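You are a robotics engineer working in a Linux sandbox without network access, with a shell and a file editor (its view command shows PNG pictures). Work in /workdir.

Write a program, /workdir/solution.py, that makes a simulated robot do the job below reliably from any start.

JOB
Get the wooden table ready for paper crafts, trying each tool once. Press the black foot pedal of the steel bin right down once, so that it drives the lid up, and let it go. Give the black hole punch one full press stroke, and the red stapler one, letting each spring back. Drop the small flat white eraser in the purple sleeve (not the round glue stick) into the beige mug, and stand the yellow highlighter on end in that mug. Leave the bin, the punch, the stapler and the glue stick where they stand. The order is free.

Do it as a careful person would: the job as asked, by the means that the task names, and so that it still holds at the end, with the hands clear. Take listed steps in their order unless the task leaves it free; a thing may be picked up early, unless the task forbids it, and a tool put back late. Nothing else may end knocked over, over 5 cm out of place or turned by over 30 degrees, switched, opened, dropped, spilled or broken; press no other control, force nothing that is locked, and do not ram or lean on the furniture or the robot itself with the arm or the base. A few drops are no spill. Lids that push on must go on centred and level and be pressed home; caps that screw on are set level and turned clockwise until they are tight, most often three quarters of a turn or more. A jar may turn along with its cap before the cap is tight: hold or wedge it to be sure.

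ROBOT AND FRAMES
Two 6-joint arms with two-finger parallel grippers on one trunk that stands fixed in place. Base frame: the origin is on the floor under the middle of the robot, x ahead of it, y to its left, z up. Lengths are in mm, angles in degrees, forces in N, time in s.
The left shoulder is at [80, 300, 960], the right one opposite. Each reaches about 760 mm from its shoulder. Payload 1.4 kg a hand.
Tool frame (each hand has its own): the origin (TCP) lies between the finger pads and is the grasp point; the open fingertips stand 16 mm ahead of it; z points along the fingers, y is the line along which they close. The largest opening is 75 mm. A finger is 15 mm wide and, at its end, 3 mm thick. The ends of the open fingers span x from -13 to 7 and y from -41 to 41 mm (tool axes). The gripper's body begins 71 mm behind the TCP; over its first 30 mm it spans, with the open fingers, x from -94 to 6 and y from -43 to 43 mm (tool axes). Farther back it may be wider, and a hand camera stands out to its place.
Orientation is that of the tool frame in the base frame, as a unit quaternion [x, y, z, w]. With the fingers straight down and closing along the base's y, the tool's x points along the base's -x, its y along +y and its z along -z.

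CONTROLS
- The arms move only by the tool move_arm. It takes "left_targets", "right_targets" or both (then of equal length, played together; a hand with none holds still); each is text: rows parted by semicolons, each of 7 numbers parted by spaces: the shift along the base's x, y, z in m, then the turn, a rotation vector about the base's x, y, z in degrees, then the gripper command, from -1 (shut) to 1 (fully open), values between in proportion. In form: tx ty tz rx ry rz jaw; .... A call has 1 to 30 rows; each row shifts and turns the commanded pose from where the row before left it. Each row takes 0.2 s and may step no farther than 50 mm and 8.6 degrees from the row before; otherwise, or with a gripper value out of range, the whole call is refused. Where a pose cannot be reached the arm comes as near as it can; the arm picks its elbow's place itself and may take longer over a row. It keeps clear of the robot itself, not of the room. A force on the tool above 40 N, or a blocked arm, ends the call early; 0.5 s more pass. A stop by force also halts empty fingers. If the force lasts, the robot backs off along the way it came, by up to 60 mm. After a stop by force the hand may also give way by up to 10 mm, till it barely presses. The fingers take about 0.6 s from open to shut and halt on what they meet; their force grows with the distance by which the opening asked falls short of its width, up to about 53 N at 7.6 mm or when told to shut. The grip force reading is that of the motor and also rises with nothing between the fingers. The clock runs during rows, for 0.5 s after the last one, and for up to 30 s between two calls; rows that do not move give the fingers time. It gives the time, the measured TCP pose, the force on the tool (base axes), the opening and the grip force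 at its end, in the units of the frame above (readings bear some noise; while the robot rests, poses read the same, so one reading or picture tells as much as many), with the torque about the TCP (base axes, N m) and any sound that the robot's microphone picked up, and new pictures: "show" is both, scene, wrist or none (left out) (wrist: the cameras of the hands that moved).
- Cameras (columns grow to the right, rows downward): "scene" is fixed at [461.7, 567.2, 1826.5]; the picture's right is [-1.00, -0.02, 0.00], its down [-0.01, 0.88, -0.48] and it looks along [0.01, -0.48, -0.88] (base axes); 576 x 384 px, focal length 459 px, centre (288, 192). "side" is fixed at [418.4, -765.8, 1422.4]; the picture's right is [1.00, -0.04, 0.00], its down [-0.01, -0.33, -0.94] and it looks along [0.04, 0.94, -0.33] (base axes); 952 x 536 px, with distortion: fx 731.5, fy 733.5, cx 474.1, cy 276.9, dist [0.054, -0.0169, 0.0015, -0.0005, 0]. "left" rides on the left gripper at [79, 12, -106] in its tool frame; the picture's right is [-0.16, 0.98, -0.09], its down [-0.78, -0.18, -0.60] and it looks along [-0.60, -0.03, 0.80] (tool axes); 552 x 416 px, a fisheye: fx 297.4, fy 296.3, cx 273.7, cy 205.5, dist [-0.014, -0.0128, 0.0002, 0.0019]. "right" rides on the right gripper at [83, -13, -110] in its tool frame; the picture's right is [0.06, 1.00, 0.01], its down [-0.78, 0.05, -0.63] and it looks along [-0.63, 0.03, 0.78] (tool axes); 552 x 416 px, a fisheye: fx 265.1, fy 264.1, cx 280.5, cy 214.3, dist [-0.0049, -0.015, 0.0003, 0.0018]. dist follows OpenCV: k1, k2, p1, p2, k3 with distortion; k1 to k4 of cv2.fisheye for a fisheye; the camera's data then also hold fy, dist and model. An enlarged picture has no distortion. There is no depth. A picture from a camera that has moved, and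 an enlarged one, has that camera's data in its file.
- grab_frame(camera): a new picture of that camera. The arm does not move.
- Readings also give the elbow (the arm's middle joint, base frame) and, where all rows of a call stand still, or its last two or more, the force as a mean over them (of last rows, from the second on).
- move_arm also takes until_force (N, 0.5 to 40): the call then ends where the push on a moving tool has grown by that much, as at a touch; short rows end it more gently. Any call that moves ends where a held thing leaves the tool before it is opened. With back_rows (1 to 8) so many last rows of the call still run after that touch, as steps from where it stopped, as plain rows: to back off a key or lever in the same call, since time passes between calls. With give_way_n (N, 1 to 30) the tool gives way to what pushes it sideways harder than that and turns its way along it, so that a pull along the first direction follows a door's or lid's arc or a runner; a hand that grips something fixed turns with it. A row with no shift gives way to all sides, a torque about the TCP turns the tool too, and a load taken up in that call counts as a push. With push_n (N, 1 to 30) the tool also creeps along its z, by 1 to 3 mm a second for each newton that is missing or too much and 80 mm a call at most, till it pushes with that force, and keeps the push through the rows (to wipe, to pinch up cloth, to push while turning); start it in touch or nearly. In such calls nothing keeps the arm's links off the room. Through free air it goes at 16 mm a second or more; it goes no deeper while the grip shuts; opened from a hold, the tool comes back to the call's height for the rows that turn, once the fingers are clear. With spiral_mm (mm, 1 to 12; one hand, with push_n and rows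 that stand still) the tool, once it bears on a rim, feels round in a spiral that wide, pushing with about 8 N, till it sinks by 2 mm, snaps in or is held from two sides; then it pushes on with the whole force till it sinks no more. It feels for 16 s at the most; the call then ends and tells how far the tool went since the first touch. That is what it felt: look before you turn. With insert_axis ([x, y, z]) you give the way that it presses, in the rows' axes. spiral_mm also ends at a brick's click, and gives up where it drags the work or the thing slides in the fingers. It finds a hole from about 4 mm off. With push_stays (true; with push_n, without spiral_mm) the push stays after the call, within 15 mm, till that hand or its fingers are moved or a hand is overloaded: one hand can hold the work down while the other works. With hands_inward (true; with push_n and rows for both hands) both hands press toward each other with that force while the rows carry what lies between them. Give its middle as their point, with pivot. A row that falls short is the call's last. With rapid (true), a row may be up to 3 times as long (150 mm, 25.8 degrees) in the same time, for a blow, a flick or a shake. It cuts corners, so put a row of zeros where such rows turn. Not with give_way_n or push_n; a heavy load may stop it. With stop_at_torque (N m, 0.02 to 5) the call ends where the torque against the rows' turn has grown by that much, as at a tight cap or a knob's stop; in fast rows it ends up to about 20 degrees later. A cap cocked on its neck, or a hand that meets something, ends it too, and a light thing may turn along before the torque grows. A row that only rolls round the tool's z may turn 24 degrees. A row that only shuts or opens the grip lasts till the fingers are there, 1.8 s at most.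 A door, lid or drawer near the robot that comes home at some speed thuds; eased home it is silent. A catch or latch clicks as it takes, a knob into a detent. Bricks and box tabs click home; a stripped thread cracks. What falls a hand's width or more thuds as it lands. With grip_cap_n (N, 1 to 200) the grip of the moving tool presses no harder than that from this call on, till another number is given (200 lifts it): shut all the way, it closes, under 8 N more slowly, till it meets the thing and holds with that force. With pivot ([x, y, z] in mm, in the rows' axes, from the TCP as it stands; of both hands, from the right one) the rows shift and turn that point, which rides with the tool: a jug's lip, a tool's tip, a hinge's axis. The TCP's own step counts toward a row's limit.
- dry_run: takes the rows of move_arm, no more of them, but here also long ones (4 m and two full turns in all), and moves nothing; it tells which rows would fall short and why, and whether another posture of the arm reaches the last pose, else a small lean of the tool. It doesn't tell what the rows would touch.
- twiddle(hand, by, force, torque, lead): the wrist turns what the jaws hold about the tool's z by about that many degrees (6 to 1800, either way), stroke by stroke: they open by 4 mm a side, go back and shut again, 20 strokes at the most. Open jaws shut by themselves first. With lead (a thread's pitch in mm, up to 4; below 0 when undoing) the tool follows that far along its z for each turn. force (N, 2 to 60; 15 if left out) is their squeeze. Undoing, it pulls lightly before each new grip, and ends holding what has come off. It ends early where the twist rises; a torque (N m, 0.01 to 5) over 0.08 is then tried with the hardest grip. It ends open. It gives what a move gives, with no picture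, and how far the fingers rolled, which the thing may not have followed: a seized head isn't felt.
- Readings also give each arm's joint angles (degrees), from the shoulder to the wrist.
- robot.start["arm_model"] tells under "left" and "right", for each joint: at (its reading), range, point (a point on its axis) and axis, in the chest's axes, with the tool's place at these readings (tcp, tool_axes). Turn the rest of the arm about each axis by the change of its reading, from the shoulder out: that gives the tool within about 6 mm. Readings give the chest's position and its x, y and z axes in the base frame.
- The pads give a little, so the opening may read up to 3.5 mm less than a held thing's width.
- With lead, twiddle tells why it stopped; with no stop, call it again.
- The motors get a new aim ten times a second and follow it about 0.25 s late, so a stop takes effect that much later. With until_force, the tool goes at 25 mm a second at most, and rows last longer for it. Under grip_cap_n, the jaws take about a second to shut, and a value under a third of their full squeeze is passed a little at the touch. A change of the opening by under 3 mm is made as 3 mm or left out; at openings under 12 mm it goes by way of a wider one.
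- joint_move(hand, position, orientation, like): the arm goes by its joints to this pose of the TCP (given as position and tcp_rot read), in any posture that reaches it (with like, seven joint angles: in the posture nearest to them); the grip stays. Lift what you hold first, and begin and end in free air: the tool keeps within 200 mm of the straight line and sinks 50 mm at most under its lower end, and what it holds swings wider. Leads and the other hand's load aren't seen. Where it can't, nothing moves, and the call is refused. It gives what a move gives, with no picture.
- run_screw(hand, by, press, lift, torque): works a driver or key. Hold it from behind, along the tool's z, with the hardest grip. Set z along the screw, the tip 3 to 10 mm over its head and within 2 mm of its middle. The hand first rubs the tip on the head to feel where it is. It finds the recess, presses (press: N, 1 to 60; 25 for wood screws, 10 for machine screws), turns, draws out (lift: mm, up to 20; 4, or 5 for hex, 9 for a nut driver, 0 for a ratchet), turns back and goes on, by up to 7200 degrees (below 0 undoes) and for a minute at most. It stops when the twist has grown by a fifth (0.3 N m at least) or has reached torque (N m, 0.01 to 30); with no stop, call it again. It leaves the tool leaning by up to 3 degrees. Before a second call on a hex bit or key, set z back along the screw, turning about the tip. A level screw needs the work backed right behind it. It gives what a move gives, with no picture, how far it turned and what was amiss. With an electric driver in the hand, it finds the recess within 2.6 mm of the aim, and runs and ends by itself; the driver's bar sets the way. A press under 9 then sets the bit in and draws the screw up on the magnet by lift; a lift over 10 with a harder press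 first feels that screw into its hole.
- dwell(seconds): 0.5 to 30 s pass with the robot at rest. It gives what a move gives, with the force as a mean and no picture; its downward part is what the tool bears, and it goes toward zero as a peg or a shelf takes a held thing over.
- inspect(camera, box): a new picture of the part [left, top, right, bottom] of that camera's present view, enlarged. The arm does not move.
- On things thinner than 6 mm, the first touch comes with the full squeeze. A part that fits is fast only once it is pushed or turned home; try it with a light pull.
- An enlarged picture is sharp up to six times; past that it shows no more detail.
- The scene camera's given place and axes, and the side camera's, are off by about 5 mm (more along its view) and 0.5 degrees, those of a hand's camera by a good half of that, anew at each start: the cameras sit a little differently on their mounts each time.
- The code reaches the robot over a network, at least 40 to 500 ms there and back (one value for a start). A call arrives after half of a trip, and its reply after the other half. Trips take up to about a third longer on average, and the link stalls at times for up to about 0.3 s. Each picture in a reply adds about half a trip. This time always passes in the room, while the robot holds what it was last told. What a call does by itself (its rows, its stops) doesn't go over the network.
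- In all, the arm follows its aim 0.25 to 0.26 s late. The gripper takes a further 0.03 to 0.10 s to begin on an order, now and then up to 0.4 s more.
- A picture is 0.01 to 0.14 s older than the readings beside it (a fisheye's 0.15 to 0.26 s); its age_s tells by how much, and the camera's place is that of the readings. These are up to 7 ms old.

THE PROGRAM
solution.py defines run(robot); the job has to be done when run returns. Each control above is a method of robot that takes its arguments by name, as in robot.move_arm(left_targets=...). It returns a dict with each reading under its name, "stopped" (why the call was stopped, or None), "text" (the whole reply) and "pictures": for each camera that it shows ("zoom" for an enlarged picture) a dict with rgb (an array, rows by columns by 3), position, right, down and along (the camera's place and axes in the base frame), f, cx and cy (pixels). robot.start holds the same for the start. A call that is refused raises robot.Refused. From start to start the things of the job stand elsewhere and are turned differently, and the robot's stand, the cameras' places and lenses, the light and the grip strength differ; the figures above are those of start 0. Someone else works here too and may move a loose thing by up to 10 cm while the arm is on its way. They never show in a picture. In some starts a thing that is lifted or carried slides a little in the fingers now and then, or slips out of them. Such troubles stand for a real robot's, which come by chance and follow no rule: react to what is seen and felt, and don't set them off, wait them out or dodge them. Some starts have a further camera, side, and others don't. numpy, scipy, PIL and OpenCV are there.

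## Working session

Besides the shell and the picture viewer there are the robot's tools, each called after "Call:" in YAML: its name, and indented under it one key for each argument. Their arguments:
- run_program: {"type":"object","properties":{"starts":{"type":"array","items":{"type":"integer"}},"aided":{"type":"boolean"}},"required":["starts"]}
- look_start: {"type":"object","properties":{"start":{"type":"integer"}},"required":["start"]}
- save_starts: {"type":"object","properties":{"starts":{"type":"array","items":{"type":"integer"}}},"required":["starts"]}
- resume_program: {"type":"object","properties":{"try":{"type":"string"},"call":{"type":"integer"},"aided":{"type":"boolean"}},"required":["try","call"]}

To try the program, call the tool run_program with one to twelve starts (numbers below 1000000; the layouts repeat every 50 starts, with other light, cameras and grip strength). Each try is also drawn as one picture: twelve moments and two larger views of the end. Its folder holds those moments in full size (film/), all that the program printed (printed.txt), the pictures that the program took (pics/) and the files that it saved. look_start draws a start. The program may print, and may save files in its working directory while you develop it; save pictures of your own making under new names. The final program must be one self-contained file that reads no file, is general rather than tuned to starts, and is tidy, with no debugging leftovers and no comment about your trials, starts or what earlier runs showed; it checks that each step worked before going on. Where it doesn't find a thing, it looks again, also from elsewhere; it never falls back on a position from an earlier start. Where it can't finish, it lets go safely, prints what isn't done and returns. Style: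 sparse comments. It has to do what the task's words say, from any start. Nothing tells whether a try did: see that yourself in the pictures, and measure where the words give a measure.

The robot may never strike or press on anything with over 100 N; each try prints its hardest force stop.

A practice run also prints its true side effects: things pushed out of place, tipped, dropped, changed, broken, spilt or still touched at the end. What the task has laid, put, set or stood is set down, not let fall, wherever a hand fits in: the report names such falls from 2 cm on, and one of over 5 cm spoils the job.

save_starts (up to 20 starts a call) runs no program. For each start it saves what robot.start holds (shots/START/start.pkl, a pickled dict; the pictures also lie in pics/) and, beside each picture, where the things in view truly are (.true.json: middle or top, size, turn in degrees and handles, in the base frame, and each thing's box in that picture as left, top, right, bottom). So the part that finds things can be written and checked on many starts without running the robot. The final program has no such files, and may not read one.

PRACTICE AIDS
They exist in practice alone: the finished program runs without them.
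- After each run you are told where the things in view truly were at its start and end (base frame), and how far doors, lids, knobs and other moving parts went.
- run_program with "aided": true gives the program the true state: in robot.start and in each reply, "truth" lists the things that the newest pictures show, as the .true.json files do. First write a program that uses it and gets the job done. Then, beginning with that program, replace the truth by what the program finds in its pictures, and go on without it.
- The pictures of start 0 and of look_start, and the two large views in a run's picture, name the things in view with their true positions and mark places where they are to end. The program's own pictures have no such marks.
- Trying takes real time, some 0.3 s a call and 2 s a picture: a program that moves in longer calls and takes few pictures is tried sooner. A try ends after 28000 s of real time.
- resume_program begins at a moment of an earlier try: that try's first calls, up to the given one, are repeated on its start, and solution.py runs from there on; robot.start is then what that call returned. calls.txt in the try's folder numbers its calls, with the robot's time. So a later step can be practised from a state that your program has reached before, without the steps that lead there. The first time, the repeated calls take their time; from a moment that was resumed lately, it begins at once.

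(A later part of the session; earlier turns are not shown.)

```bash
cd /workdir && cat src/40_view.py src/50_scene.py
```

```text
# Pictures.

COLOURS = ['red', 'purple', 'yellow', 'dark', 'cream', 'pale']
CIRCLE = turn(2, np.arange(0, 360, 20) * DEG)[:, 0]
Outline = namedtuple('Outline', 'points normals colours parts')


def colour_maps(rgb):
    """How much of each colour a pixel has, scaled so that a thing stands out from the wood by 1 or more."""
    r, g, b = np.moveaxis(cv2.GaussianBlur(rgb.astype(np.float32), (0, 0), .7), 2, 0)
    light = np.maximum(np.maximum(r, g), b) + 40
    return np.vstack([np.clip(((r - g - .7 * abs(g - b)) / light - .12) / .16, 0, 3),
                      np.clip((np.minimum(b - g, 2.5 * (r - g)) / light - .02) / .16, 0, 3),
                      np.clip((g - b - abs(r - g)) / (light + 100) / .09, 0, 3),
                      -np.log(np.maximum(r + abs(r - b), 25) + 30) / .27,
                      (np.log(g + 30) + 20 * (g - .6 * r - .4 * b) / (g + 50)) / .55,
                      (2 * b - r) / (light + 20) / .12])


def sample(image, pixels):
    return cv2.remap(image, pixels.astype(np.float32), None, cv2.INTER_LINEAR, borderValue=np.nan)


def axes_across(ray):
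    first = unit(np.cross(ray, [.001, .002, 1]))
    return np.array([first, np.cross(unit(ray), first)])


def pierces(part, eye, points, beyond, grown):
    """Whether the rays from the eye to the points, lengthened by the factor beyond, meet the part."""
    rate = (points - eye) @ part.planes[:, :3].T + 1e-9
    crossing = (grown - part.planes[:, :3] @ eye - part.planes[:, 3]) / rate
    return np.where(rate < 0, crossing, 0).max(1) < np.where(rate > 0, crossing, beyond).min(1)


class View:
    """A picture with its camera. Pictures from one place share a station."""

    def __init__(self, picture, station):
        self.station = station
        self.maps = colour_maps(picture['rgb'])
        self.height, self.width = picture['rgb'].shape[:2]
        self.focal = np.array([picture['f'], picture.get('fy', picture['f'])])
        self.centre = np.array([picture['cx'], picture['cy']]) - .5
        self.fisheye, self.dist = picture.get('model') == 'fisheye', picture.get('dist', np.zeros(5))
        self.eye = np.array(picture['position'], float)
        self.axes = Rotation.from_matrix(np.c_[picture['right'], picture['down'], picture['along']]).as_matrix()
        self.blind = np.full((self.height, self.width), np.nan, np.float32)
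        self.blind[2:-2, 2:-2] = 0
        if self.fisheye:
            rows, columns = np.indices(self.blind.shape)
            self.blind[np.hypot(columns - self.centre[0], rows - self.centre[1]) > .99 * self.focal[0]] = np.nan

    def project(self, points):
        x, y, z = np.moveaxis((points - self.eye) @ self.axes, -1, 0)
        if self.fisheye:
            r = np.hypot(x, y) + 1e-9
            angle = np.arctan2(r, z)
            gain = angle / r * np.polyval([*self.dist[::-1], 1], np.minimum(angle, 1.3) ** 2)
            return np.stack([x * gain, y * gain], -1) * self.focal + self.centre
        k1, k2, p1, p2, k3 = self.dist
        x, y = x / np.maximum(z, 20), y / np.maximum(z, 20)
        r = np.minimum(x * x + y * y, 1.5)
        gain = np.polyval([k3, k2, k1, 1], r) + 2 * (p1 * y + p2 * x)
        return np.stack([x * gain + p2 * r, y * gain + p1 * r], -1) * self.focal + self.centre

    def grain(self, point):
        """A pixel's width at this point."""
        return length(point - self.eye) / self.focal[0]

    def blot(self, mask, loop):
        cv2.fillPoly(mask, [np.clip(self.project(loop), -1e4, 1e4).round().astype(np.int32)], np.nan)

    def hide_balls(self, centres, radii):
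        for centre, radius in zip(centres, radii):
            ray = centre - self.eye
            if ray @ self.axes[:, 2] > radius + 25:
                self.blot(self.blind, centre + (radius + 4 + length(ray) / 70) * CIRCLE[:, :2] @ axes_across(ray))

    def rim(self, corners, spacing):
        """Points along the outline of a convex body as seen from here, and their outward normals."""
        middle, rays = corners.mean(0), corners - self.eye
        ahead = middle - self.eye
        flat = rays @ axes_across(ahead).T * (ahead @ ahead / (rays @ ahead))[:, None]
        loop = cv2.convexHull(flat.astype(np.float32), returnPoints=False).ravel()
        loop = np.r_[loop, loop[0]]
        way = np.r_[0, np.cumsum(length(np.diff(flat[loop], axis=0)))]
        share, side = np.modf(np.interp(np.arange(spacing / 2, way[-1], spacing), way, np.arange(len(way))))
        start, end = corners[loop[side.astype(int)]], corners[loop[side.astype(int) + 1]]
        points = start + share[:, None] * (end - start)
        normals = unit(np.cross(end - start, points - self.eye))
        return points, normals * np.sign(((points - middle) * normals).sum(1))[:, None]

    def outline(self, shape, origin, axes, spacing=4):
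        """The rims of a shape's parts, less what other parts hide or continue in the same colour."""
        inverse = np.linalg.inv(axes).T
        eye, pieces = (self.eye - origin) @ inverse, []
        for number, part in enumerate(shape.parts):
            if not part.colour:
                continue
            points, normals = self.rim(origin + part.corners @ axes.T, spacing)
            shown = np.ones(len(points), bool)
            for other in shape.parts:
                if other is not part and other.colour == part.colour:
                    shown &= ~pierces(other, eye, (points + 1.5 * normals - origin) @ inverse, 9, 0)
                elif other is not part:
                    shown &= ~pierces(other, eye, (points - origin) @ inverse, 1, -1)
            count = shown.sum()
            pieces.append((points[shown], normals[shown], np.full(count, COLOURS.index(part.colour)),
                           np.full(count, number)))
        return Outline(*map(np.concatenate, zip(*pieces)))

    def colour(self, colours, pixels, blind):
        return sample(self.maps, pixels + np.multiply.outer(colours, [0, self.height])) + sample(blind, pixels)

    def contrast(self, outline, blind, width, shifts=np.zeros((1, 2))):
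        """For each shift in pixels and each point of the outline: 1 at a clear edge, 0 at none, NaN if unseen."""
        if not len(outline.points):
            return np.zeros((len(shifts), 0))
        width = max(width, 1.6 * self.grain(outline.points[0]))
        inner, outer = (self.colour(outline.colours, self.project(outline.points + d * outline.normals) + shifts[:, None],
                                    blind) for d in (-width, width))
        return np.clip(inner - outer, -.3, 1)

    def slide(self, outline, blind, reach, width):
        """The evidence for the outline where it fits best within reach, and the shift in pixels to there."""
        if not len(outline.points):
            return 0., np.zeros(2)
        grain = self.grain(outline.points[0])
        shifts = disc_grid(reach, max(width, 1.2 * grain))
        evidence = np.nansum(self.contrast(outline, blind, width, shifts / grain) - .35, 1)
        best = np.argmax(evidence - .15 * np.abs(evidence) * (length(shifts) / reach) ** 2)
        return evidence[best], shifts[best] / grain

    def edges(self, outline, blind, shift, reach):
        """How far outside each point the picture's edge lies, and how strong it is."""
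        grain = self.grain(outline.points[0])
        step = max(grain, 1) / 4
        across = np.arange(-int(2 * reach / step) - 5, int(2 * reach / step) + 6) * step
        pixels = self.project(outline.points + across[:, None, None] * outline.normals) + shift
        profile = self.colour(outline.colours, pixels, blind)
        fall = np.nan_to_num(profile[:-10] - profile[10:]) * np.exp(-(across[5:-5, None] / reach) ** 2 / 4)
        peak = np.maximum(fall - .7 * fall.max(0), 0) + 1e-9
        return across[5:-5] @ peak / peak.sum(0), np.clip(fall.max(0), 0, 1) * np.isfinite(profile[len(across) // 2])

    def displaced(self, points, shift):
        """The points, moved across their rays so that they show so many pixels farther."""
        across = axes_across(points.mean(0) - self.eye)
        slopes = self.project(points[:, None] + across) - self.project(points)[:, None]
        return points + (shift @ np.linalg.inv(slopes)) @ across


# What is known of the table and the things on it.

WORK_AREA = np.stack(np.meshgrid(np.arange(-150., 1150, 4), np.arange(-1100., 1100, 4), indexing='ij'), -1)
JOINT_ERROR = np.array([1, 1.5, 2, 2, 1.5, 2]) * DEG
Sighting = namedtuple('Sighting', 'view thing points planes weights noise')


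def twist_error(shift, degrees):
    return [shift] * 3 + [degrees * DEG] * 3


def twisted(p, R, twist):
    return p + R @ twist[:3], R @ cv2.Rodrigues(twist[3:])[0]


def grade(contrast):
    """What share of an outline shows, and how well that share matches."""
    shown = np.isfinite(contrast).sum()
    return shown / max(len(contrast), 20), np.nansum(contrast) / max(shown, 1)


class Thing:
    """A shape with its place: x, y, yaw and scale."""

    def __init__(self, shape, place):
        self.shape, self.place, self.columns = shape, np.array(place, float), None

    def frame(self, table):
        return np.r_[self.place[:2], table], turn(2, self.place[2]) * self.place[3]

    def point(self, table, x=0., z=0.):
        origin, axes = self.frame(table)
        return origin + axes @ [x, 0, z]

    def blocks(self, table):
        yaw, scale = self.place[2:]
        return [Block(*self.point(table, part.middle[0])[:2], yaw, *scale * part.half[:2], scale * part.rounding,
                      table + scale * part.corners[:, 2].max(), part.wall, table + scale * part.corners[:, 2].min())
                for part in self.shape.parts]


class Scene:
    def __init__(self, arms):
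        self.arms = arms
        self.state, self.prior, self.firmness, self.covariance = np.zeros(0), np.zeros(0), *np.zeros((2, 0, 0))
        self.table_column = self.unknown([30], [900])
        self.joint_columns = {arm: self.unknown(JOINT_ERROR) for arm in arms}
        self.mount_columns = {arm.side: self.unknown(twist_error(2.5, .3)) for arm in arms}
        self.mount_columns.update({camera: self.unknown(twist_error(5, .4)) for camera in ('scene', 'side')})
        self.things, self.views, self.sightings = {}, [], []

    @property
    def table(self):
        return self.state[0]

    def unknown(self, errors, guess=None):
        guess = np.zeros(len(errors)) if guess is None else guess
        self.state, self.prior = np.r_[self.state, guess], np.r_[self.prior, guess]
        self.firmness = block_diag(self.firmness, np.diag(1 / np.square(errors)))
        self.covariance = block_diag(self.covariance, np.diag(np.square(errors)))
        return np.arange(len(self.state) - len(errors), len(self.state))

    def table_block(self):
        return Block(0, 0, 0, 5000, 5000, 0, self.table)

    def blocks(self, but=None):
        return [block for name, thing in self.things.items() if name != but for block in thing.blocks(self.table)]

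    def forget_views(self):
        for view in self.views:
            view.maps = view.blind = None
        self.views = []

    def add_view(self, camera, picture):
        arm = next((arm for arm in self.arms if arm.side == camera), None)
        view = View(picture, (camera, *np.round(picture['position'] / 40)))
        view.arm, view.columns, view.mount = arm, self.mount_columns[camera], (view.eye, view.axes)
        if arm:
            p, R = arm.pose(arm.reading)
            view.reading, view.mount = arm.reading, ((view.eye - p) @ R, R.T @ view.axes)
            view.columns = np.r_[view.columns, self.joint_columns[arm], self.unknown(twist_error(1.2, .2))]
        self.place_camera(view)
        for arm in self.arms:
            view.hide_balls(*arm.balls(arm.q, arm.opening))
        self.views.append(view)
        return view

    def place_camera(self, view):
        """Sets the camera's pose from the state, and its shift and turn for a change in each unknown."""
        values = self.state[view.columns]
        if view.arm:
            p, R = view.arm.pose(view.reading + values[6:12] + 1e-5 * np.eye(7, 6))
            eye, axes = twisted(*view.mount, values[:6] + values[12:])
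            eyes, view.axes = p + R @ eye, R[-1] @ axes
            view.eye = eyes[-1]
            by_joints = np.c_[eyes[:6] - view.eye, Rotation.from_matrix(R[:6] @ R[-1].T).as_rotvec()].T / 1e-5
            view.slopes = np.c_[block_diag(view.axes, view.axes), by_joints, block_diag(view.axes, view.axes)]
        else:
            view.eye, view.axes = twisted(*view.mount, values)
            view.slopes = block_diag(view.axes, view.axes)

    def set_state(self, state):
        self.state = state
        for arm in self.arms:
            arm.offsets = state[self.joint_columns[arm]]
        for view in {*self.views, *(sighting.view for sighting in self.sightings)}:
            self.place_camera(view)
        for thing in {sighting.thing for sighting in self.sightings}:
            thing.place = state[thing.columns]

    def misfit(self, view, thing, points, normals):
        """The points' distances from planes through the eye, their slopes, and the unknowns these belong to."""
        rays, arms = points - view.eye, points - thing.point(self.table)
        slopes = np.c_[normals[:, 2], np.c_[-normals, np.cross(normals, rays)] @ view.slopes]
        columns = np.r_[self.table_column, view.columns]
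        if thing.columns is not None:
            slopes = np.c_[slopes, normals[:, :2], np.cross(arms, normals)[:, 2], (arms * normals).sum(1)]
            columns = np.r_[columns, thing.columns]
        return (rays * normals).sum(1), slopes, columns

    def solve(self, patience):
        for outlier in patience:
            matrix, pull = self.firmness.copy(), self.firmness @ (self.prior - self.state)
            for view, thing, points, planes, weights, noise in self.sightings:
                origin, axes = thing.frame(self.table)
                misfit, slopes, columns = self.misfit(view, thing, origin + points @ axes.T, planes @ view.axes.T)
                weighted = slopes.T * weights / (noise ** 2 + (misfit / outlier) ** 2)
                matrix[np.ix_(columns, columns)] += weighted @ slopes
                pull[columns] -= weighted @ misfit
            self.covariance = np.linalg.inv(matrix)
            self.set_state(self.state + self.covariance @ pull)

    def doubt(self, view, thing):
        """How far from where it is expected the thing may show in this view."""
        point = thing.point(self.table)
        _, slopes, columns = self.misfit(view, thing, np.array([point, point]), axes_across(point - view.eye))
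        return min(45, 3 + 2.5 * np.sqrt(np.trace(slopes @ self.covariance[np.ix_(columns, columns)] @ slopes.T)))

    def mask(self, view, things):
        blind = view.blind.copy()
        for thing in things:
            origin, axes = thing.frame(self.table)
            for part in thing.shape.parts:
                points, normals = view.rim(origin + part.corners @ axes.T, 6)
                view.blot(blind, points + 3 * normals)
        return blind

    def blind_to(self, view, thing):
        """The view's mask, with the things that stand before this one."""
        distance = length(thing.place[:2] - view.eye[:2])
        return self.mask(view, [other for name, other in self.things.items()
                                if name != thing.shape.name and length(other.place[:2] - view.eye[:2]) < distance])

    def in_view(self, view, thing):
        point = thing.point(self.table, z=thing.shape.spots[0].z)
        margin = thing.shape.radius / view.grain(point)
        pixel = view.project(point)
        return (pixel > -margin).all() and (pixel < [view.width + margin, view.height + margin]).all()

    def sight(self, view, thing, search):
        """Measures the thing's edges in this view, after a search nearby if asked."""
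        self.sightings = [s for s in self.sightings if s.view is not view or s.thing is not thing]
        if not self.in_view(view, thing):
            return
        origin, axes = thing.frame(self.table)
        outline, blind, grain = view.outline(thing.shape, origin, axes), self.blind_to(view, thing), view.grain(origin)
        shift = view.slide(outline, blind, self.doubt(view, thing), 3)[1] if search else np.zeros(2)
        share, match = grade(view.contrast(outline, blind, 3, shift[None])[0])
        if share > .25 and match > .45:
            outward, strength = view.edges(outline, blind, shift, (2.5 if search else 1.2) + grain / 2)
            rays = unit(view.displaced(outline.points + outward[:, None] * outline.normals, shift) - view.eye)
            planes = unit(outline.normals - rays * (rays * outline.normals).sum(1)[:, None]) @ view.axes
            weights = strength ** 2 * min(.25, 12 / (strength ** 2).sum())
            points = (outline.points - origin) @ np.linalg.inv(axes).T
            self.sightings.append(Sighting(view, thing, points, planes, weights, .6 + .4 * grain))

    def fit(self, views, things):
        for search, patience in ((True, (30, 6, 2)), (True, (6, 2)), (False, (2, 1.5))):
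            for view, thing in itertools.product(views, things):
                self.sight(view, thing, search)
            self.solve(patience)

    def verdict(self, view, thing, reach=0):
        """Whether the view shows the thing in its place, or within reach of it: yes 1, no -1, can't tell 0."""
        if not self.in_view(view, thing):
            return 0
        outline, blind = view.outline(thing.shape, *thing.frame(self.table)), self.blind_to(view, thing)
        shift = view.slide(outline, blind, reach, 2)[1] if reach else np.zeros(2)
        contrast = view.contrast(outline, blind, 3, shift[None])[0]
        share, match = grade(contrast[outline.parts == 0])
        overall = grade(contrast)[1]
        return int(share > .35 and match > .6 and overall > .5) - int(share > .6 and max(match, overall) < .4)

    def votes(self, name, reach=0):
        return sum(self.verdict(view, self.things[name], reach) for view in self.views)

    def mouth(self, view):
        """The view's mask for what shows through the mug's mouth."""
        outside = np.zeros_like(view.blind)
        view.blot(outside, self.things[MUG].point(self.table, z=MUG_RIM) + 43 * CIRCLE)
        return np.where(np.isnan(outside), view.blind, np.float32(np.nan))

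    def shows_in_mug(self, view, name):
        colour = np.split(view.maps, len(COLOURS))[COLOURS.index(shape_of(name).spots[0].colour)]
        colour = colour[np.isfinite(self.mouth(view))]
        grain = view.grain(self.things[MUG].point(self.table, z=MUG_RIM / 2))
        return len(colour) > 0 and (colour > np.percentile(colour, 30) + .6).sum() * grain ** 2 > 70

    def on_mug_floor(self, view, name):
        """Where the thing lies in the mug, as a block about the mug's middle."""
        floor, blind = self.things[MUG].point(self.table, z=MUG_FLOOR), self.mouth(view)
        fits = [(*view.slide(view.outline(shape_of(name), floor, turn(2, yaw)), blind, 24, 2), yaw)
                for yaw in np.arange(0, 360, 10) * DEG]
        _, shift, yaw = max(fits, key=lambda fit: fit[0])
        x, y, _ = view.displaced(floor[None], shift)[0] - floor
        return Block(x, y, yaw, SIZES[name].length / 2, SIZES[name].width / 2, 0, MUG_RIM, 0, -MUG_RIM)

    def in_hand(self, arm, hold):
        """The hold that fits the views best, if the thing may have swung or slid between the fingers."""
        (p, R), size = arm.pose(arm.q), SIZES[hold.name]

        def evidence(change):
            swing, slide, lift, flip = change
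            changed = hold.changed(swing * DEG, slide, lift)
            axes = R @ turn(1, -changed.angle) @ turn(2, flip * DEG)
            origin = p + R @ changed.middle - size.height / 2 * axes[:, 2]
            return sum(view.slide(view.outline(shape_of(hold.name), origin, axes), view.blind, 3 if view.arm else 6, 2)[0]
                       for view in self.views) - length(change[:3]) / 10

        best = np.zeros(4)
        for steps in (grid(range(-39, 40, 3), [0], [0], [0]), grid([0], range(-96, 49, 4), [0], (0, 180)),
                      grid((-3, -1.5, 0, 1.5, 3), [0], (-3, 0, 3), [0])):
            best = max(best + steps, key=evidence)
        return hold.changed(best[0] * DEG, *best[1:3])

    def places(self, shape, spot, count):
        """Where on the table the views agree best that this spot of colour lies."""
        points = np.dstack([WORK_AREA, np.full(WORK_AREA.shape[:2], self.table + spot.z)])
        span = np.arange(-int(spot.ring / 4 + spot.width), int(spot.ring / 4 + spot.width) + 1) * 4.
        off = (np.hypot(*np.meshgrid(span, span)) - spot.ring) / spot.width
        kernels = [kernel / kernel.sum() for kernel in (np.exp(-off ** 2), np.exp(-off ** 2 / 4))]
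        votes = np.zeros(points.shape[:2], np.float32)
        for view in self.views:
            blind = self.mask(view, [thing for name, thing in self.things.items() if name != shape.name])
            colour = view.colour(COLOURS.index(spot.colour), view.project(points), blind)
            layers = np.dstack([np.nan_to_num(colour), np.isfinite(colour)]).astype(np.float32)
            if spot.slim:
                broad = cv2.morphologyEx(np.nan_to_num(colour, nan=9), cv2.MORPH_OPEN, np.ones((11, 11)))
                layers[..., 0] = np.maximum(layers[..., 0] - broad, 0)
            inner, outer = (cv2.filter2D(layers, -1, kernel) for kernel in kernels)
            excess = np.maximum(inner[..., 0] - inner[..., 1] * outer[..., 0] / np.maximum(outer[..., 1], .01), 0)
            votes += excess / (excess + .5)
        votes[np.min([length(WORK_AREA - arm.root[:2]) for arm in self.arms], 0) > 1000] = 0
        for block in TRUNK + self.blocks(but=shape.name):
            votes[block.footprint().gap(points) < 10 + spot.ring] = 0
        peaks = np.flatnonzero((votes == cv2.dilate(votes, np.ones((15, 15)))) & (votes > .01))
        return list(WORK_AREA.reshape(-1, 2)[peaks[np.argsort(-votes.flat[peaks])[:count]]])

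    def guess(self, shape, spot, place):
        """The evidence for the shape with its spot near this place, and the thing turned as fits best."""
        unturned = Thing(shape, [*place, 0, 1])
        views = [(view, self.blind_to(view, unturned), 8 + spot.width / 4 + self.doubt(view, unturned))
                 for view in self.views if self.in_view(view, unturned)]

        def evidence(yaw, width):
            thing = Thing(shape, [*place - spot.x * turn(2, yaw)[:2, 0], yaw, 1])
            outlines = (view.outline(shape, *thing.frame(self.table), 7) for view, _, _ in views)
            return sum(max(view.slide(outline, blind, reach, width)[0], 0)
                       for outline, (view, blind, reach) in zip(outlines, views)), thing

        step = min(14 / shape.radius, 20 * DEG)
        coarse = sorted(np.arange(0, 2 * np.pi, step), key=lambda yaw: -evidence(yaw, 5)[0])[:4]
        return max((evidence(yaw + change * step, 3) for yaw in coarse for change in (-1 / 3, 0, 1 / 3)),
                   key=lambda pair: pair[0])

    def adopt(self, thing):
        """Fits a guessed thing to the views, and keeps it if it stands free and shows from two stations."""
        thing.columns = self.unknown([12, 12, .15, thing.shape.size_error], thing.place)
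        before = self.state, self.covariance, self.sightings
        self.fit(self.views, [thing])
        verdicts = [self.verdict(view, thing) for view in self.views]
        stations = {view.station for view, verdict in zip(self.views, verdicts) if verdict > 0}
        free = all(block.footprint().gap(thing.point(self.table)) > 5 for block in self.blocks(but=thing.shape.name))
        if free and len(stations) > 1 and sum(verdicts) > 0:
            self.things[thing.shape.name] = thing
            return True
        state, self.covariance, self.sightings = before
        self.set_state(state)
        return False

    def leads(self, name, count):
        """Shapes, spots and places to try for a thing, the likeliest first."""
        ranked = [(rank, shape, spot, place) for shape in SHAPES if shape.name == name for spot in shape.spots
                  for rank, place in enumerate(self.places(shape, spot, count))]
        return [lead[1:] for lead in sorted(ranked, key=lambda lead: lead[0])]

    def find(self, name):
        for shape, spot, place in self.leads(name, 3):
            rivals = [other for other in SHAPES if other is not shape and other.spots[0].colour == spot.colour == 'purple']
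            guesses = [self.guess(shape, spot, place)] + [self.guess(other, other.spots[0], place) for other in rivals]
            thing = max(guesses, key=lambda pair: pair[0])[1]
            if thing.shape.name == name and self.adopt(thing):
                return True
        return False
```

```bash
cd /workdir && cat src/55_plans.py
```

```text
# Choosing how the hands go about each step.

Lever = namedtuple('Lever', 'spots z stroke drift slope')
LEVERS = {BIN: Lever([(155, 0), (155, -24), (155, 24)], 44, 28, 2, 0),
          PUNCH: Lever([(30, 0), (31, -30), (31, 30)], 70, 18, 9, .14),
          STAPLER: Lever([(48, 0)], 60, 17, 3, 0)}
PRESS_FORCE = 26
GRASP_PLAY, RELEASE_PLAY = 28, 16
END_GRIP = {ERASER: 0, HIGHLIGHTER: 42}


class Plan(namedtuple('Plan', 'cost arm thing offsets turns hold direct', defaults=[None] * 5 + [True])):
    """Tool poses about a thing, from where the hand waits to where it acts."""

    def goal(self, table):
        return self.thing.point(table) + self.offsets[-1]

    def way(self, table):
        way = self.arm.joints(self.thing.point(table) + self.offsets, self.turns)
        if self.arm.slack(way).min() < -6:
            raise Trouble(f'the way is out of reach of the {self.arm.side} arm')
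        return way


class Hold(namedtuple('Hold', 'name middle angle')):
    """Where a thing lies between the fingers: its middle in the tool frame, and its axis from x toward z."""

    @property
    def axis(self):
        return turn(1, -self.angle)[:, 0]

    def changed(self, swing, slide, lift):
        angle = self.angle + swing
        return Hold(self.name, turn(1, -swing) @ self.middle + turn(1, -angle) @ [slide, 0, lift], angle)

    def balls(self):
        size = SIZES[self.name]
        centres = self.middle + np.linspace(-.5, .5, 8)[:, None] * (size.length - size.width) * self.axis
        return np.c_[centres, np.full(8, size.width / 2 + 1)]


def tilt(R):
    return np.arccos(np.clip(-R[..., 2, 2], -1, 1)) / DEG


def cheapest(plans):
    return min(plans, key=lambda plan: plan.cost, default=Plan(np.inf))


def pinches(name, insets, leans, banks, skews):
    """Ways to pinch a lying thing with the fingertips on the table, in its frame: poses, holds and their costs."""
    size = SIZES[name]
    flip, inset, lean, bank, skew = grid((0, 180), insets, leans, banks, skews).T
    R = turn(2, (flip + skew) * DEG) @ turn(0, bank * DEG) @ turn(1, -lean * DEG) @ turn(0, np.pi)
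    tips = grid((-5, 3), (-size.width / 2 - 3, size.width / 2 + 3), TIP[2:])
    depth = (size.height / 2 + (R[:, 2] @ tips.T).min(1)) / R[:, 2, 2]
    p = size.height / 2 * UP - inset[:, None] * turn(2, flip * DEG)[:, :, 0] - depth[:, None] * R[:, :, 2]
    offsets = p + np.multiply.outer([60, 22, 0], unit(UP - R[:, :, 2]))
    middles = depth[:, None] * UP + inset[:, None] * turn(1, -lean * DEG)[:, :, 0]
    holds = [Hold(name, middle, angle) for middle, angle in zip(middles, lean * DEG)]
    return offsets, R, holds, bank ** 2 / 12 + skew ** 2 / 16 + lean ** 2 / 150


class Planner:
    def __init__(self, scene):
        self.scene = scene
        self.on_table, self.in_mug = [], []

    def obstacles(self, arm, but=None):
        blocks = TRUNK + self.scene.blocks(but)
        blocks += [Block(other.root[0] + 80, other.root[1], 0, 230, 70, 50, 2000)
                   for other in self.scene.arms if other is not arm]
        if BIN not in self.scene.things:
            blocks.append(Block(*arm.root[:2], 0, 5000, 5000, 5000, 2000, 5000 - 410))
        return blocks

    def press(self, name):
        scene, thing, lever = self.scene, self.scene.things[name], LEVERS[name]
        origin, axes = thing.frame(scene.table)
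        handle, *rest = thing.blocks(scene.table)
        plans = []
        for arm, (x, y) in itertools.product(scene.arms, lever.spots):
            spot = axes @ [x, y, lever.z]
            R = arm.orientations(origin + spot)
            R = R[tilt(R) < 78]
            p = spot + 3 * UP - R @ (TIP - [0, 0, 3])
            offsets = np.array([p + 30 * UP - 35 * R[:, :, 2], p + 14 * UP, p, p - (lever.stroke + 8) * UP])
            ways = arm.joints(origin + offsets, R)
            strained = arm.strained(ways[-1], -PRESS_FORCE * UP)
            blocks = self.obstacles(arm, name) + [block for block in rest if block.top > handle.top]
            cost = arm.awkwardness(ways, blocks, 0, touched=[scene.table_block()])
            cost += arm.awkwardness(ways[2:3], [], 0, touched=[handle._replace(top=scene.table + spot[2] - 5)]) / 2
            cost += tilt(R) / 2 + angle_between(arm.pose(strained)[1], R) / DEG + abs(y) / 4
            flank = (unit(UP - 2 * lever.slope * axes[:, 0]) @ R @ FLANKS.T).min(1)
            cost += 150 * np.maximum(.3 - flank, 0) * (lever.slope > 0)
            cost[arm.slack(strained) < 1] = np.inf
            i = cost.argmin()
            plans.append(Plan(cost[i], arm, thing, offsets[:3, i], R[i]))
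        return cheapest(plans)

    def pinch_costs(self, arm, name, places, offsets, R, play):
        """How awkward each pinch is for the thing lying at each place."""
        yaws = turn(2, places[:, 2])
        origins = np.c_[places[:, :2], np.full(len(places), self.scene.table)]
        ways = arm.joints(origins[:, None] + np.einsum('pij,snj->spni', yaws, offsets), yaws[:, None] @ R)
        cost = arm.awkwardness(ways.reshape(len(offsets), -1, 6), self.obstacles(arm, name), SIZES[name].width + play,
                               touched=[self.scene.table_block()])
        return cost.reshape(len(places), len(R))

    def grasps(self, name, insets, leans):
        """The best grasp for each arm and lean."""
        thing = self.scene.things[name]
        yaw = turn(2, thing.place[2])
        for arm, lean in itertools.product(self.scene.arms, leans):
            offsets, R, holds, cost = pinches(name, insets, [lean], range(-40, 41, 5), range(-20, 21, 10))
            cost += self.pinch_costs(arm, name, thing.place[None], offsets, R, GRASP_PLAY)[0]
            i = cost.argmin()
            if np.isfinite(cost[i]):
                yield Plan(cost[i], arm, thing, offsets[:, i] @ yaw.T, yaw @ R[i], holds[i])

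    def pick(self, name, detour):
        """A grasp to take the thing to the mug or, if that is worth the detour, to lay it more handily first."""
        plans = [plan._replace(cost=plan.cost + self.deliver(plan.arm, plan.hold).cost)
                 for plan in self.grasps(name, [END_GRIP[name]], range(-40, 41, 10))]
        if cheapest(plans).cost > detour + 30:
            insets = np.array([0, -1, 1]) * SIZES[name].length / 4
            plans += [plan._replace(cost=plan.cost / 2 + self.lay(plan.arm, plan.hold).cost + detour, direct=False)
                      for plan in sorted(self.grasps(name, insets, range(-40, 41, 10)), key=lambda plan: plan.cost)[:4]]
        return cheapest(plans)

    def lay(self, arm, hold):
        """Lays the held thing down among the other things, where it can be taken up well for the mug."""
        name, scene = hold.name, self.scene
        hull = ConvexHull(np.array(self.on_table))
        places = grid(*(np.arange(low, high, 25) for low, high in zip(hull.min_bound, hull.max_bound)),
                      np.arange(0, 180, 20) * DEG)
        along = np.multiply.outer(np.linspace(-.5, .5, 5) * SIZES[name].length, turn(2, places[:, 2])[:, :, 0])
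        points = np.c_[places[:, :2], np.full(len(places), scene.table)] + along
        inside = (points[1:4, :, :2] @ hull.equations[:, :2].T + hull.equations[:, 2]).max((0, 2)) < 5
        free = np.min([block.footprint().gap(points) for block in scene.blocks(but=name)], (0, 1)) > 35
        places = places[inside & free & (length(places[:, :2] - arm.root[:2]) < 620)]
        if not len(places):
            return Plan(np.inf)
        afterwards = np.full(len(places), 500.)
        for other, lean in itertools.product(scene.arms, (-20, 0, 10, 20, 30)):
            offsets, R, holds, cost = pinches(name, [END_GRIP[name]], [lean], (-20, -10, 0, 10, 20), [0])
            cost += self.deliver(other, holds[2]).cost
            if np.isfinite(cost).any():
                cost = cost + self.pinch_costs(other, name, places, offsets, R, GRASP_PLAY)
                afterwards = np.minimum(afterwards, cost.min(1))
        inset = hold.middle[0] / np.cos(hold.angle)
        offsets, R, _, cost = pinches(name, [inset], [hold.angle / DEG], range(-40, 41, 10), [0])
        distance = length(places[:, :2] - (scene.things[name].place if name in scene.things else arm.pose(arm.q)[0])[:2])
        cost = cost / 4 + self.pinch_costs(arm, name, places, offsets, R, GRASP_PLAY) / 2
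        cost += (afterwards + distance / 15)[:, None]
        place, i = np.unravel_index(cost.argmin(), cost.shape)
        yaw = turn(2, places[place, 2])
        return Plan(cost[place, i], arm, Thing(None, [*places[place], 1]), offsets[:, i] @ yaw.T, yaw @ R[i], hold)

    def deliver(self, arm, hold):
        return self.drop(arm, hold) if hold.name == ERASER else self.stand(arm, hold)

    def drop(self, arm, hold):
        """Holds the eraser as deep in the mug as the fingers fit."""
        R = arm.orientations(self.scene.things[MUG].point(self.scene.table))
        waiting = (MUG_RIM + 40 + 25 * abs(R[:, 2] @ hold.axis))[:, None] * UP
        plans = []
        for depth in (24, 12, 0, -12, -24):
            offsets = np.linspace(waiting, (MUG_RIM - depth) * UP, 3) - R @ hold.middle
            plans.append(self.into_mug(arm, hold, offsets, np.array([R] * 3), 24 - depth + tilt(R) / 4, hold.balls()))
        return cheapest(plans)

    def stand(self, arm, hold):
        """Holds the highlighter upright in the mug with its end on the floor; far out, the hand tips on its way."""
        mug, size = self.scene.things[MUG].point(self.scene.table), SIZES[HIGHLIGHTER]
        R = arm.orientations(mug)
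        R = R[R[:, 2] @ hold.axis < -np.cos(33 * DEG)]
        axis = R @ hold.axis
        lean = np.arccos(np.minimum(-axis[:, 2], 1))
        feet = disc_grid(29, 4) @ np.eye(2, 3)
        at_rim = feet + (MUG_RIM * axis / axis[:, 2:])[:, None]
        squeeze = np.maximum(length(at_rim[..., :2]) - 22, 0) ** 2 / 8 + length(feet) / 6
        for block in self.in_mug:
            squeeze += np.clip(16 - block.gap(feet), 0, 14)
        foot = feet[squeeze.argmin(1)] + (MUG_FLOOR + size.width / 2 * np.sin(lean))[:, None] * UP
        cost = (lean / DEG) ** 2 / 15 + squeeze.min(1) / 2
        end = hold.middle + size.length / 2 * hold.axis
        heights = np.array([1, .7, .4, .12, 0])
        plans = []
        for tipping in (0, 15):
            turns = Rotation.from_rotvec(np.outer(heights * tipping * DEG, unit(np.cross(mug - arm.root, UP))))
            turns = turns.as_matrix()[:, None] @ R
            offsets = foot + heights[:, None, None] * (MUG_RIM + 22) * UP - turns @ end
            plans.append(self.into_mug(arm, hold, offsets, turns, cost + tipping / 2, NOTHING))
        return cheapest(plans)

    def into_mug(self, arm, hold, offsets, turns, cost, load):
        if not len(cost):
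            return Plan(np.inf)
        mug = self.scene.things[MUG]
        ways = arm.joints(mug.point(self.scene.table) + offsets[[0, -1]], turns[[0, -1]])
        blocks = self.obstacles(arm, hold.name) + [self.scene.table_block()]
        cost = cost + arm.awkwardness(ways, blocks, SIZES[hold.name].width + RELEASE_PLAY, load)
        i = cost.argmin()
        return Plan(cost[i], arm, mug, offsets[:, i], turns[:, i], hold)
```

```bash
cd /workdir && cat src/60_job.py src/70_run.py
```

```text
# The job.

NEEDED = [STAPLER, HIGHLIGHTER, ERASER, MUG, PUNCH, BIN]
GRIP_FORCE = 30
MOST_LAG = 33 * DEG


class Workshop:
    def __init__(self, robot):
        self.robot = robot
        self.arms = [Arm(robot, side) for side in ('left', 'right')]
        self.scene = Scene(self.arms)
        self.planner = Planner(self.scene)
        self.fixed = [camera for camera in ('scene', 'side') if camera in robot.start['pictures']]
        self.random = np.random.default_rng(0)
        self.held = None

    def travel(self, arm, goal):
        for other in self.arms:
            if other is not arm:
                self.park(other)
        arm.travel(goal, self.planner.obstacles(arm) + [self.scene.table_block()])

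    def park(self, arm):
        if length(arm.command - PARKED) > .01:
            arm.travel(PARKED + arm.offsets, self.planner.obstacles(arm) + [self.scene.table_block()])

    # Looking.

    def picture(self, camera):
        view = self.scene.add_view(camera, self.robot.grab_frame(camera=camera)['pictures'][camera])
        self.scene.fit([view], self.scene.things.values())
        return view

    def close_ups(self, point, radius):
        views = []
        for camera in self.fixed:
            whole = View(self.robot.start['pictures'][camera], None)
            size, pixel = np.array([whole.width, whole.height]), whole.project(point)
            if (pixel > 0).all() and (pixel < size).all():
                half = np.minimum(radius / whole.grain(point) * size / whole.height, size / 2)
                centre = np.clip(pixel, half, size - half)
                reply = self.robot.inspect(camera=camera, box=np.r_[centre - half, centre + half].astype(int).tolist())
                views.append(self.scene.add_view(camera, reply['pictures']['zoom']))
        self.scene.fit(views, self.scene.things.values())
        return views

    def viewpoint(self, arm, point, steep):
        """A free posture in which the hand's camera looks past the fingers at the point, from a new side."""
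        q = self.random.uniform(LOWEST + 6 * DEG, HIGHEST - 6 * DEG, (60000, 6)) * [0, 1, 1, 1, .7, 1]
        sights = self.random.uniform([-.34, -.5, .9], [-.24, .5, .9], (len(q), 3)) if steep else np.array([[-.42, 0, .9]])
        p, R = arm.pose(q)
        eye, ahead = p + R @ arm.camera, (R @ unit(sights)[..., None])[..., 0]
        distance = (eye[:, 2] - point[2]) / np.maximum(-ahead[:, 2], .01)
        met, wanted = eye + distance[:, None] * ahead - arm.root, point - arm.root
        q[:, 0] = np.arctan2(wanted[1], wanted[0]) - np.arctan2(met[:, 1], met[:, 0])
        cost = distance / 200 + 3 * ahead[:, 2] + 10 * steep * length(ahead[:, :2]) + .25 * length(q - arm.aim)
        useful = (abs(length(met[:, :2]) - length(wanted[:2])) < 25) & (distance > 190) & (arm.slack(q) > 4)
        useful &= np.minimum(eye[:, 0], p[:, 0]) > arm.root[0] + 150
        q, cost = q[useful], cost[useful]
        p, R = arm.pose(q)
        for view in self.scene.views:
            cost += 1.5 * np.exp(-(length(p + R @ arm.camera - view.eye) / 120) ** 2)
        roof = self.scene.table_block()._replace(top=self.scene.table + 80)
        cost[arm.room(q, self.planner.obstacles(arm) + [roof], arm.jaws, arm.load) < 40] = np.inf
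        return q[cost.argmin()] if np.isfinite(cost).any() else arm.aim

    def glance(self, arm):
        arm.rest(.6)
        return self.picture(arm.side)

    def look_at(self, arm, point, steep=False):
        self.travel(arm, self.viewpoint(arm, point, steep))
        return self.glance(arm)

    def arms_near(self, point):
        nearest, other = sorted(self.arms, key=lambda arm: length(point - arm.root))
        busy = [arm for arm in self.arms if len(arm.load)]
        return busy or [nearest] + [other] * int(length(point - other.root) < 850)

    def survey(self):
        scene = self.scene
        for arm in self.arms:
            arm.shift(max(1010 - arm.pose(arm.aim)[0][2], 1) * UP, 40)
            arm.follow(PARKED)
        for camera in self.fixed:
            self.picture(camera)
        spots = [place for name in NEEDED[:4] for _, _, place in scene.leads(name, 1)]
        middle = np.r_[np.median(spots or [[500, 0]], axis=0), scene.table]
        leftward = unit(np.cross(UP, middle))
        looks = [(arm, middle) for arm in self.arms_near(middle)]
        looks += [(self.arms_near(middle + d * leftward)[0], middle + d * leftward) for d in (-300, -150, 150)]
        for arm, point in sorted(looks, key=lambda look: look[0].side, reverse=True):
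            self.look_at(arm, point)
        missing = [name for name in NEEDED if not scene.find(name)]
        for name in missing[::-1]:
            self.search(name)
        for name in (GLUE, NAPKINS):
            scene.find(name)
        scene.fit(scene.views, scene.things.values())
        for thing in scene.things.values():
            origin, axes = thing.frame(scene.table)
            self.planner.on_table += [(origin + axes @ corner)[:2] for part in thing.shape.parts for corner in part.corners]

    def search(self, name, near=None):
        """Looks for a thing from more and more places."""
        scene = self.scene
        for attempt in range(7):
            leads = [place for _, _, place in scene.leads(name, 2)]
            if near is not None and attempt < 3:
                place = near[:2]
            elif leads and attempt % 3 < 2:
                place = leads[attempt // 3 % len(leads)]
            else:
                place = self.arms[attempt % 2].root[:2] + 500 * turn(2, self.random.uniform(-.9, .9))[:2, 0]
            point = np.r_[place, scene.table]
            arms = self.arms_near(point)
            self.look_at(arms[attempt % 2 % len(arms)], point)
            if attempt in (0, 3):
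                self.close_ups(point, 200)
            if scene.find(name):
                return True
        return False

    def locate(self, name, near=None):
        if name not in self.scene.things and not self.scene.find(name) and not self.search(name, near):
            raise Trouble(f'the {name} is not to be seen')

    def all_in_place(self, arm, name):
        """Checks from where the hand waits that nothing has been moved, and finds again what has."""
        scene = self.scene
        scene.forget_views()
        self.glance(arm)
        self.picture(self.fixed[0])
        if scene.votes(name) < 1 or min(map(scene.votes, scene.things)) < 0:
            for camera in self.fixed[1:]:
                self.picture(camera)
        in_place = True
        for other, thing in list(scene.things.items()):
            if scene.votes(other) < (other == name):
                del scene.things[other]
                if other == name:
                    self.locate(name, thing.place)
                    in_place = False
                elif scene.find(other):
                    in_place &= length(scene.things[other].place[:2] - thing.place[:2]) < 8
                else:
                    scene.things[other] = thing
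        return in_place

    def still_there(self, arm, name):
        """A last look before the hand acts; a thing that has gone is forgotten."""
        scene = self.scene
        scene.forget_views()
        for camera in [arm.side] + self.fixed:
            scene.add_view(camera, self.robot.grab_frame(camera=camera)['pictures'][camera])
            if scene.votes(name, 8) > 0:
                break
        if scene.votes(name, 8) < 0:
            del scene.things[name]
        scene.forget_views()
        return name in scene.things

    def find_again(self, name, near):
        scene = self.scene
        scene.forget_views()
        self.look_at(self.arms_near(near)[0], np.r_[near[:2], scene.table])
        for camera in self.fixed:
            self.picture(camera)
        return scene.find(name)

    def look_into_mug(self, arm, name):
        scene = self.scene
        scene.forget_views()
        floor = scene.things[MUG].point(scene.table, z=MUG_FLOOR)
        for attempt in range(3):
            views = self.close_ups(floor + 60 * UP, 110) if attempt == 1 else [self.look_at(arm, floor, steep=True)]
            for view in views:
                if scene.shows_in_mug(view, name):
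                    if name == ERASER:
                        self.planner.in_mug = [scene.on_mug_floor(view, name)]
                    return True
        return False

    # Acting.

    def approach(self, name, make_plan, opening=None):
        for _ in range(4):
            self.locate(name)
            plan = make_plan()
            if not np.isfinite(plan.cost):
                raise Trouble(f'no hand can get at the {name}')
            if opening is not None:
                plan.arm.jaws = opening
            self.travel(plan.arm, plan.way(self.scene.table)[0])
            if self.all_in_place(plan.arm, name):
                return plan
        raise Trouble(f'the place of the {name} stays uncertain')

    def press(self, name):
        scene, lever = self.scene, LEVERS[name]
        plan = self.approach(name, lambda: self.planner.press(name), 0)
        arm, way, touch = plan.arm, plan.way(scene.table), plan.goal(scene.table)
        arm.follow(way[1], step=15)
        arm.sink_to(touch + 8 * UP, 0)
        if not self.still_there(arm, name):
            arm.follow(way[0], step=15)
            self.find_again(name, touch)
            raise Trouble(f'the {name} has been moved')
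        arm.slide_to(touch - 3 * UP, 6)
        aims, depths = [way[0], way[1], arm.aim], [0, 0]
        try:
            self.bear_down(plan, touch, aims, depths)
            arm.rest(1)
            arm.follow(*aims[-2:2:-2], *aims[2::-1], step=16)
        except Trouble as trouble:
            print(trouble)
        if max(depths) < lever.stroke + 1:
            raise Trouble(f'the {name} went down by only {max(depths):.0f} mm')

    def bear_down(self, plan, touch, aims, depths):
        """Raises the force step by step till the lever yields no more, noting the aims and the depths reached."""
        arm, lever, forward = plan.arm, LEVERS[plan.thing.shape.name], turn(2, plan.thing.place[2])[:, 0]
        top = np.r_[touch[:2], arm.pose(arm.q)[0][2]]

        def on_lever(depth):
            return top - depth * UP + np.clip(depth / lever.stroke, 0, 1) * lever.drift * forward

        def pressing(force, depth):
            slope = np.clip(1 - depth / lever.stroke, 0, 1) * lever.slope
            return arm.strained(arm.joints(on_lever(depth) - slip / 2, plan.turns), force * (slope * forward - UP))

        slip = np.zeros(3)
        for force in np.linspace(3.5, PRESS_FORCE, 10):
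            aim = pressing(force, depths[-1])
            last = angle_between(arm.pose(aim)[1], arm.pose(arm.q)[1]) > MOST_LAG
            if last:
                # An arm that stays this far behind its aim counts as blocked, so the last push is a brief one.
                peak = pressing(min(force + 3, PRESS_FORCE), max(depths[-1], lever.stroke + 10))
                arm.follow(peak, peak, peak, aims[-1], step=22)
            else:
                aims.append(aim)
                arm.follow(aim, step=12)
            tip = arm.pose(arm.q)[0]
            slip = tip - on_lever(top[2] - tip[2])
            if length(slip) > 18 or top[2] - tip[2] > lever.stroke + 28:
                break
            depths.append(top[2] - tip[2])
            if last or depths[-3] > max(lever.stroke, depths[-1] - 6.5):
                break

    def holding(self):
        if self.held:
            arm, size = self.held.arm, SIZES[self.held.hold.name]
            if arm.jaws > 0 or not size.height - 6 < arm.opening < size.width + 5:
                self.held, arm.load = None, NOTHING
        return self.held is not None

    def take(self, name, detour):
        scene, opening = self.scene, SIZES[name].width + GRASP_PLAY
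        plan = self.approach(name, lambda: self.planner.pick(name, detour), opening)
        arm, way = plan.arm, plan.way(scene.table)
        arm.follow(way[1], step=15)
        arm.sink_to(plan.goal(scene.table) - 2 * UP, 5)
        if self.still_there(arm, name):
            del scene.things[name]
            self.held, arm.load = plan, plan.hold.balls()
            arm.grip(0, grip_cap_n=GRIP_FORCE)
            if not self.holding():
                arm.grip(opening)
        arm.follow(*way[-2::-1], step=15)
        if not self.holding():
            raise Trouble(f'the {name} is not in the hand')

    def let_go(self, plan, deeper, into=None):
        arm, name, way = plan.arm, plan.hold.name, plan.way(self.scene.table)
        arm.follow(*way[:-1], step=15)
        arm.sink_to(plan.goal(self.scene.table) - deeper * UP, deeper)
        miss = length(arm.pose(arm.q)[0] - plan.goal(self.scene.table))
        if not into or self.still_there(arm, into) and miss < 25:
            arm.grip(SIZES[name].width + RELEASE_PLAY)
        kept = self.holding()
        arm.follow(*way[-2::-1], step=12)
        if kept:
            raise Trouble(f'the {name} did not go into the {into}')

    def lay_down(self):
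        plan = self.planner.lay(self.held.arm, self.held.hold)
        if not np.isfinite(plan.cost):
            plan = self.held
        self.travel(plan.arm, plan.way(self.scene.table)[0])
        self.let_go(plan, 2)

    def deliver(self):
        """Takes the held thing to the mug; if it has shifted badly in the fingers, it is laid down instead."""
        scene, planner, arm = self.scene, self.planner, self.held.arm
        for _ in range(3):
            plan = self.approach(MUG, lambda: planner.deliver(arm, self.held.hold))
            self.close_ups(arm.pose(arm.q)[0] - 40 * UP, 130)
            hold = scene.in_hand(arm, plan.hold)
            if length(hold.balls() - plan.hold.balls()).max() < 6:
                break
            self.held, arm.load = self.held._replace(hold=hold), hold.balls()
            if planner.deliver(arm, hold).cost > plan.cost + 50:
                return self.lay_down()
        self.let_go(plan, 4 * (hold.name == HIGHLIGHTER), MUG)

    def put_in_mug(self, name):
        scene = self.scene
        self.locate(MUG)
        self.locate(name)
        for attempt in range(8):
            mug = scene.things[MUG].point(scene.table)
            try:
                if not self.holding():
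                    self.take(name, 50 + 15 * attempt)
                if self.held.direct:
                    self.deliver()
                else:
                    self.lay_down()
            except Trouble as trouble:
                print(trouble)
            arm = max(self.arms, key=lambda arm: length(arm.command - PARKED))
            hand, lost = arm.pose(arm.q)[0], not self.holding() and name not in scene.things
            if MUG not in scene.things and not self.find_again(MUG, mug):
                self.locate(MUG, mug)
            if lost and length(hand[:2] - scene.things[MUG].place[:2]) < 110 and self.look_into_mug(arm, name):
                return
            if lost and not self.find_again(name, hand):
                self.locate(name, hand)
        raise Trouble(f'the {name} did not get into the mug')


def attempt(robot, tries, step, *arguments):
    for _ in range(tries):
        try:
            step(*arguments)
            return True
        except (Trouble, robot.Refused) as trouble:
            print(trouble)
    return False


def run(robot):
    shop = Workshop(robot)
    attempt(robot, 2, shop.survey)
    undone = [f'pressing the {name}' for name in LEVERS if not attempt(robot, 3, shop.press, name)]
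    for name in (ERASER, HIGHLIGHTER):
        if not attempt(robot, 1, shop.put_in_mug, name):
            undone.append(f'putting the {name} into the mug')
        if shop.holding():
            attempt(robot, 2, shop.lay_down)
    for arm in shop.arms:
        if not attempt(robot, 2, shop.park, arm):
            undone.append(f'taking the {arm.side} hand away')
    print('Not done: ' + ', '.join(undone) if undone else 'Done.')
```

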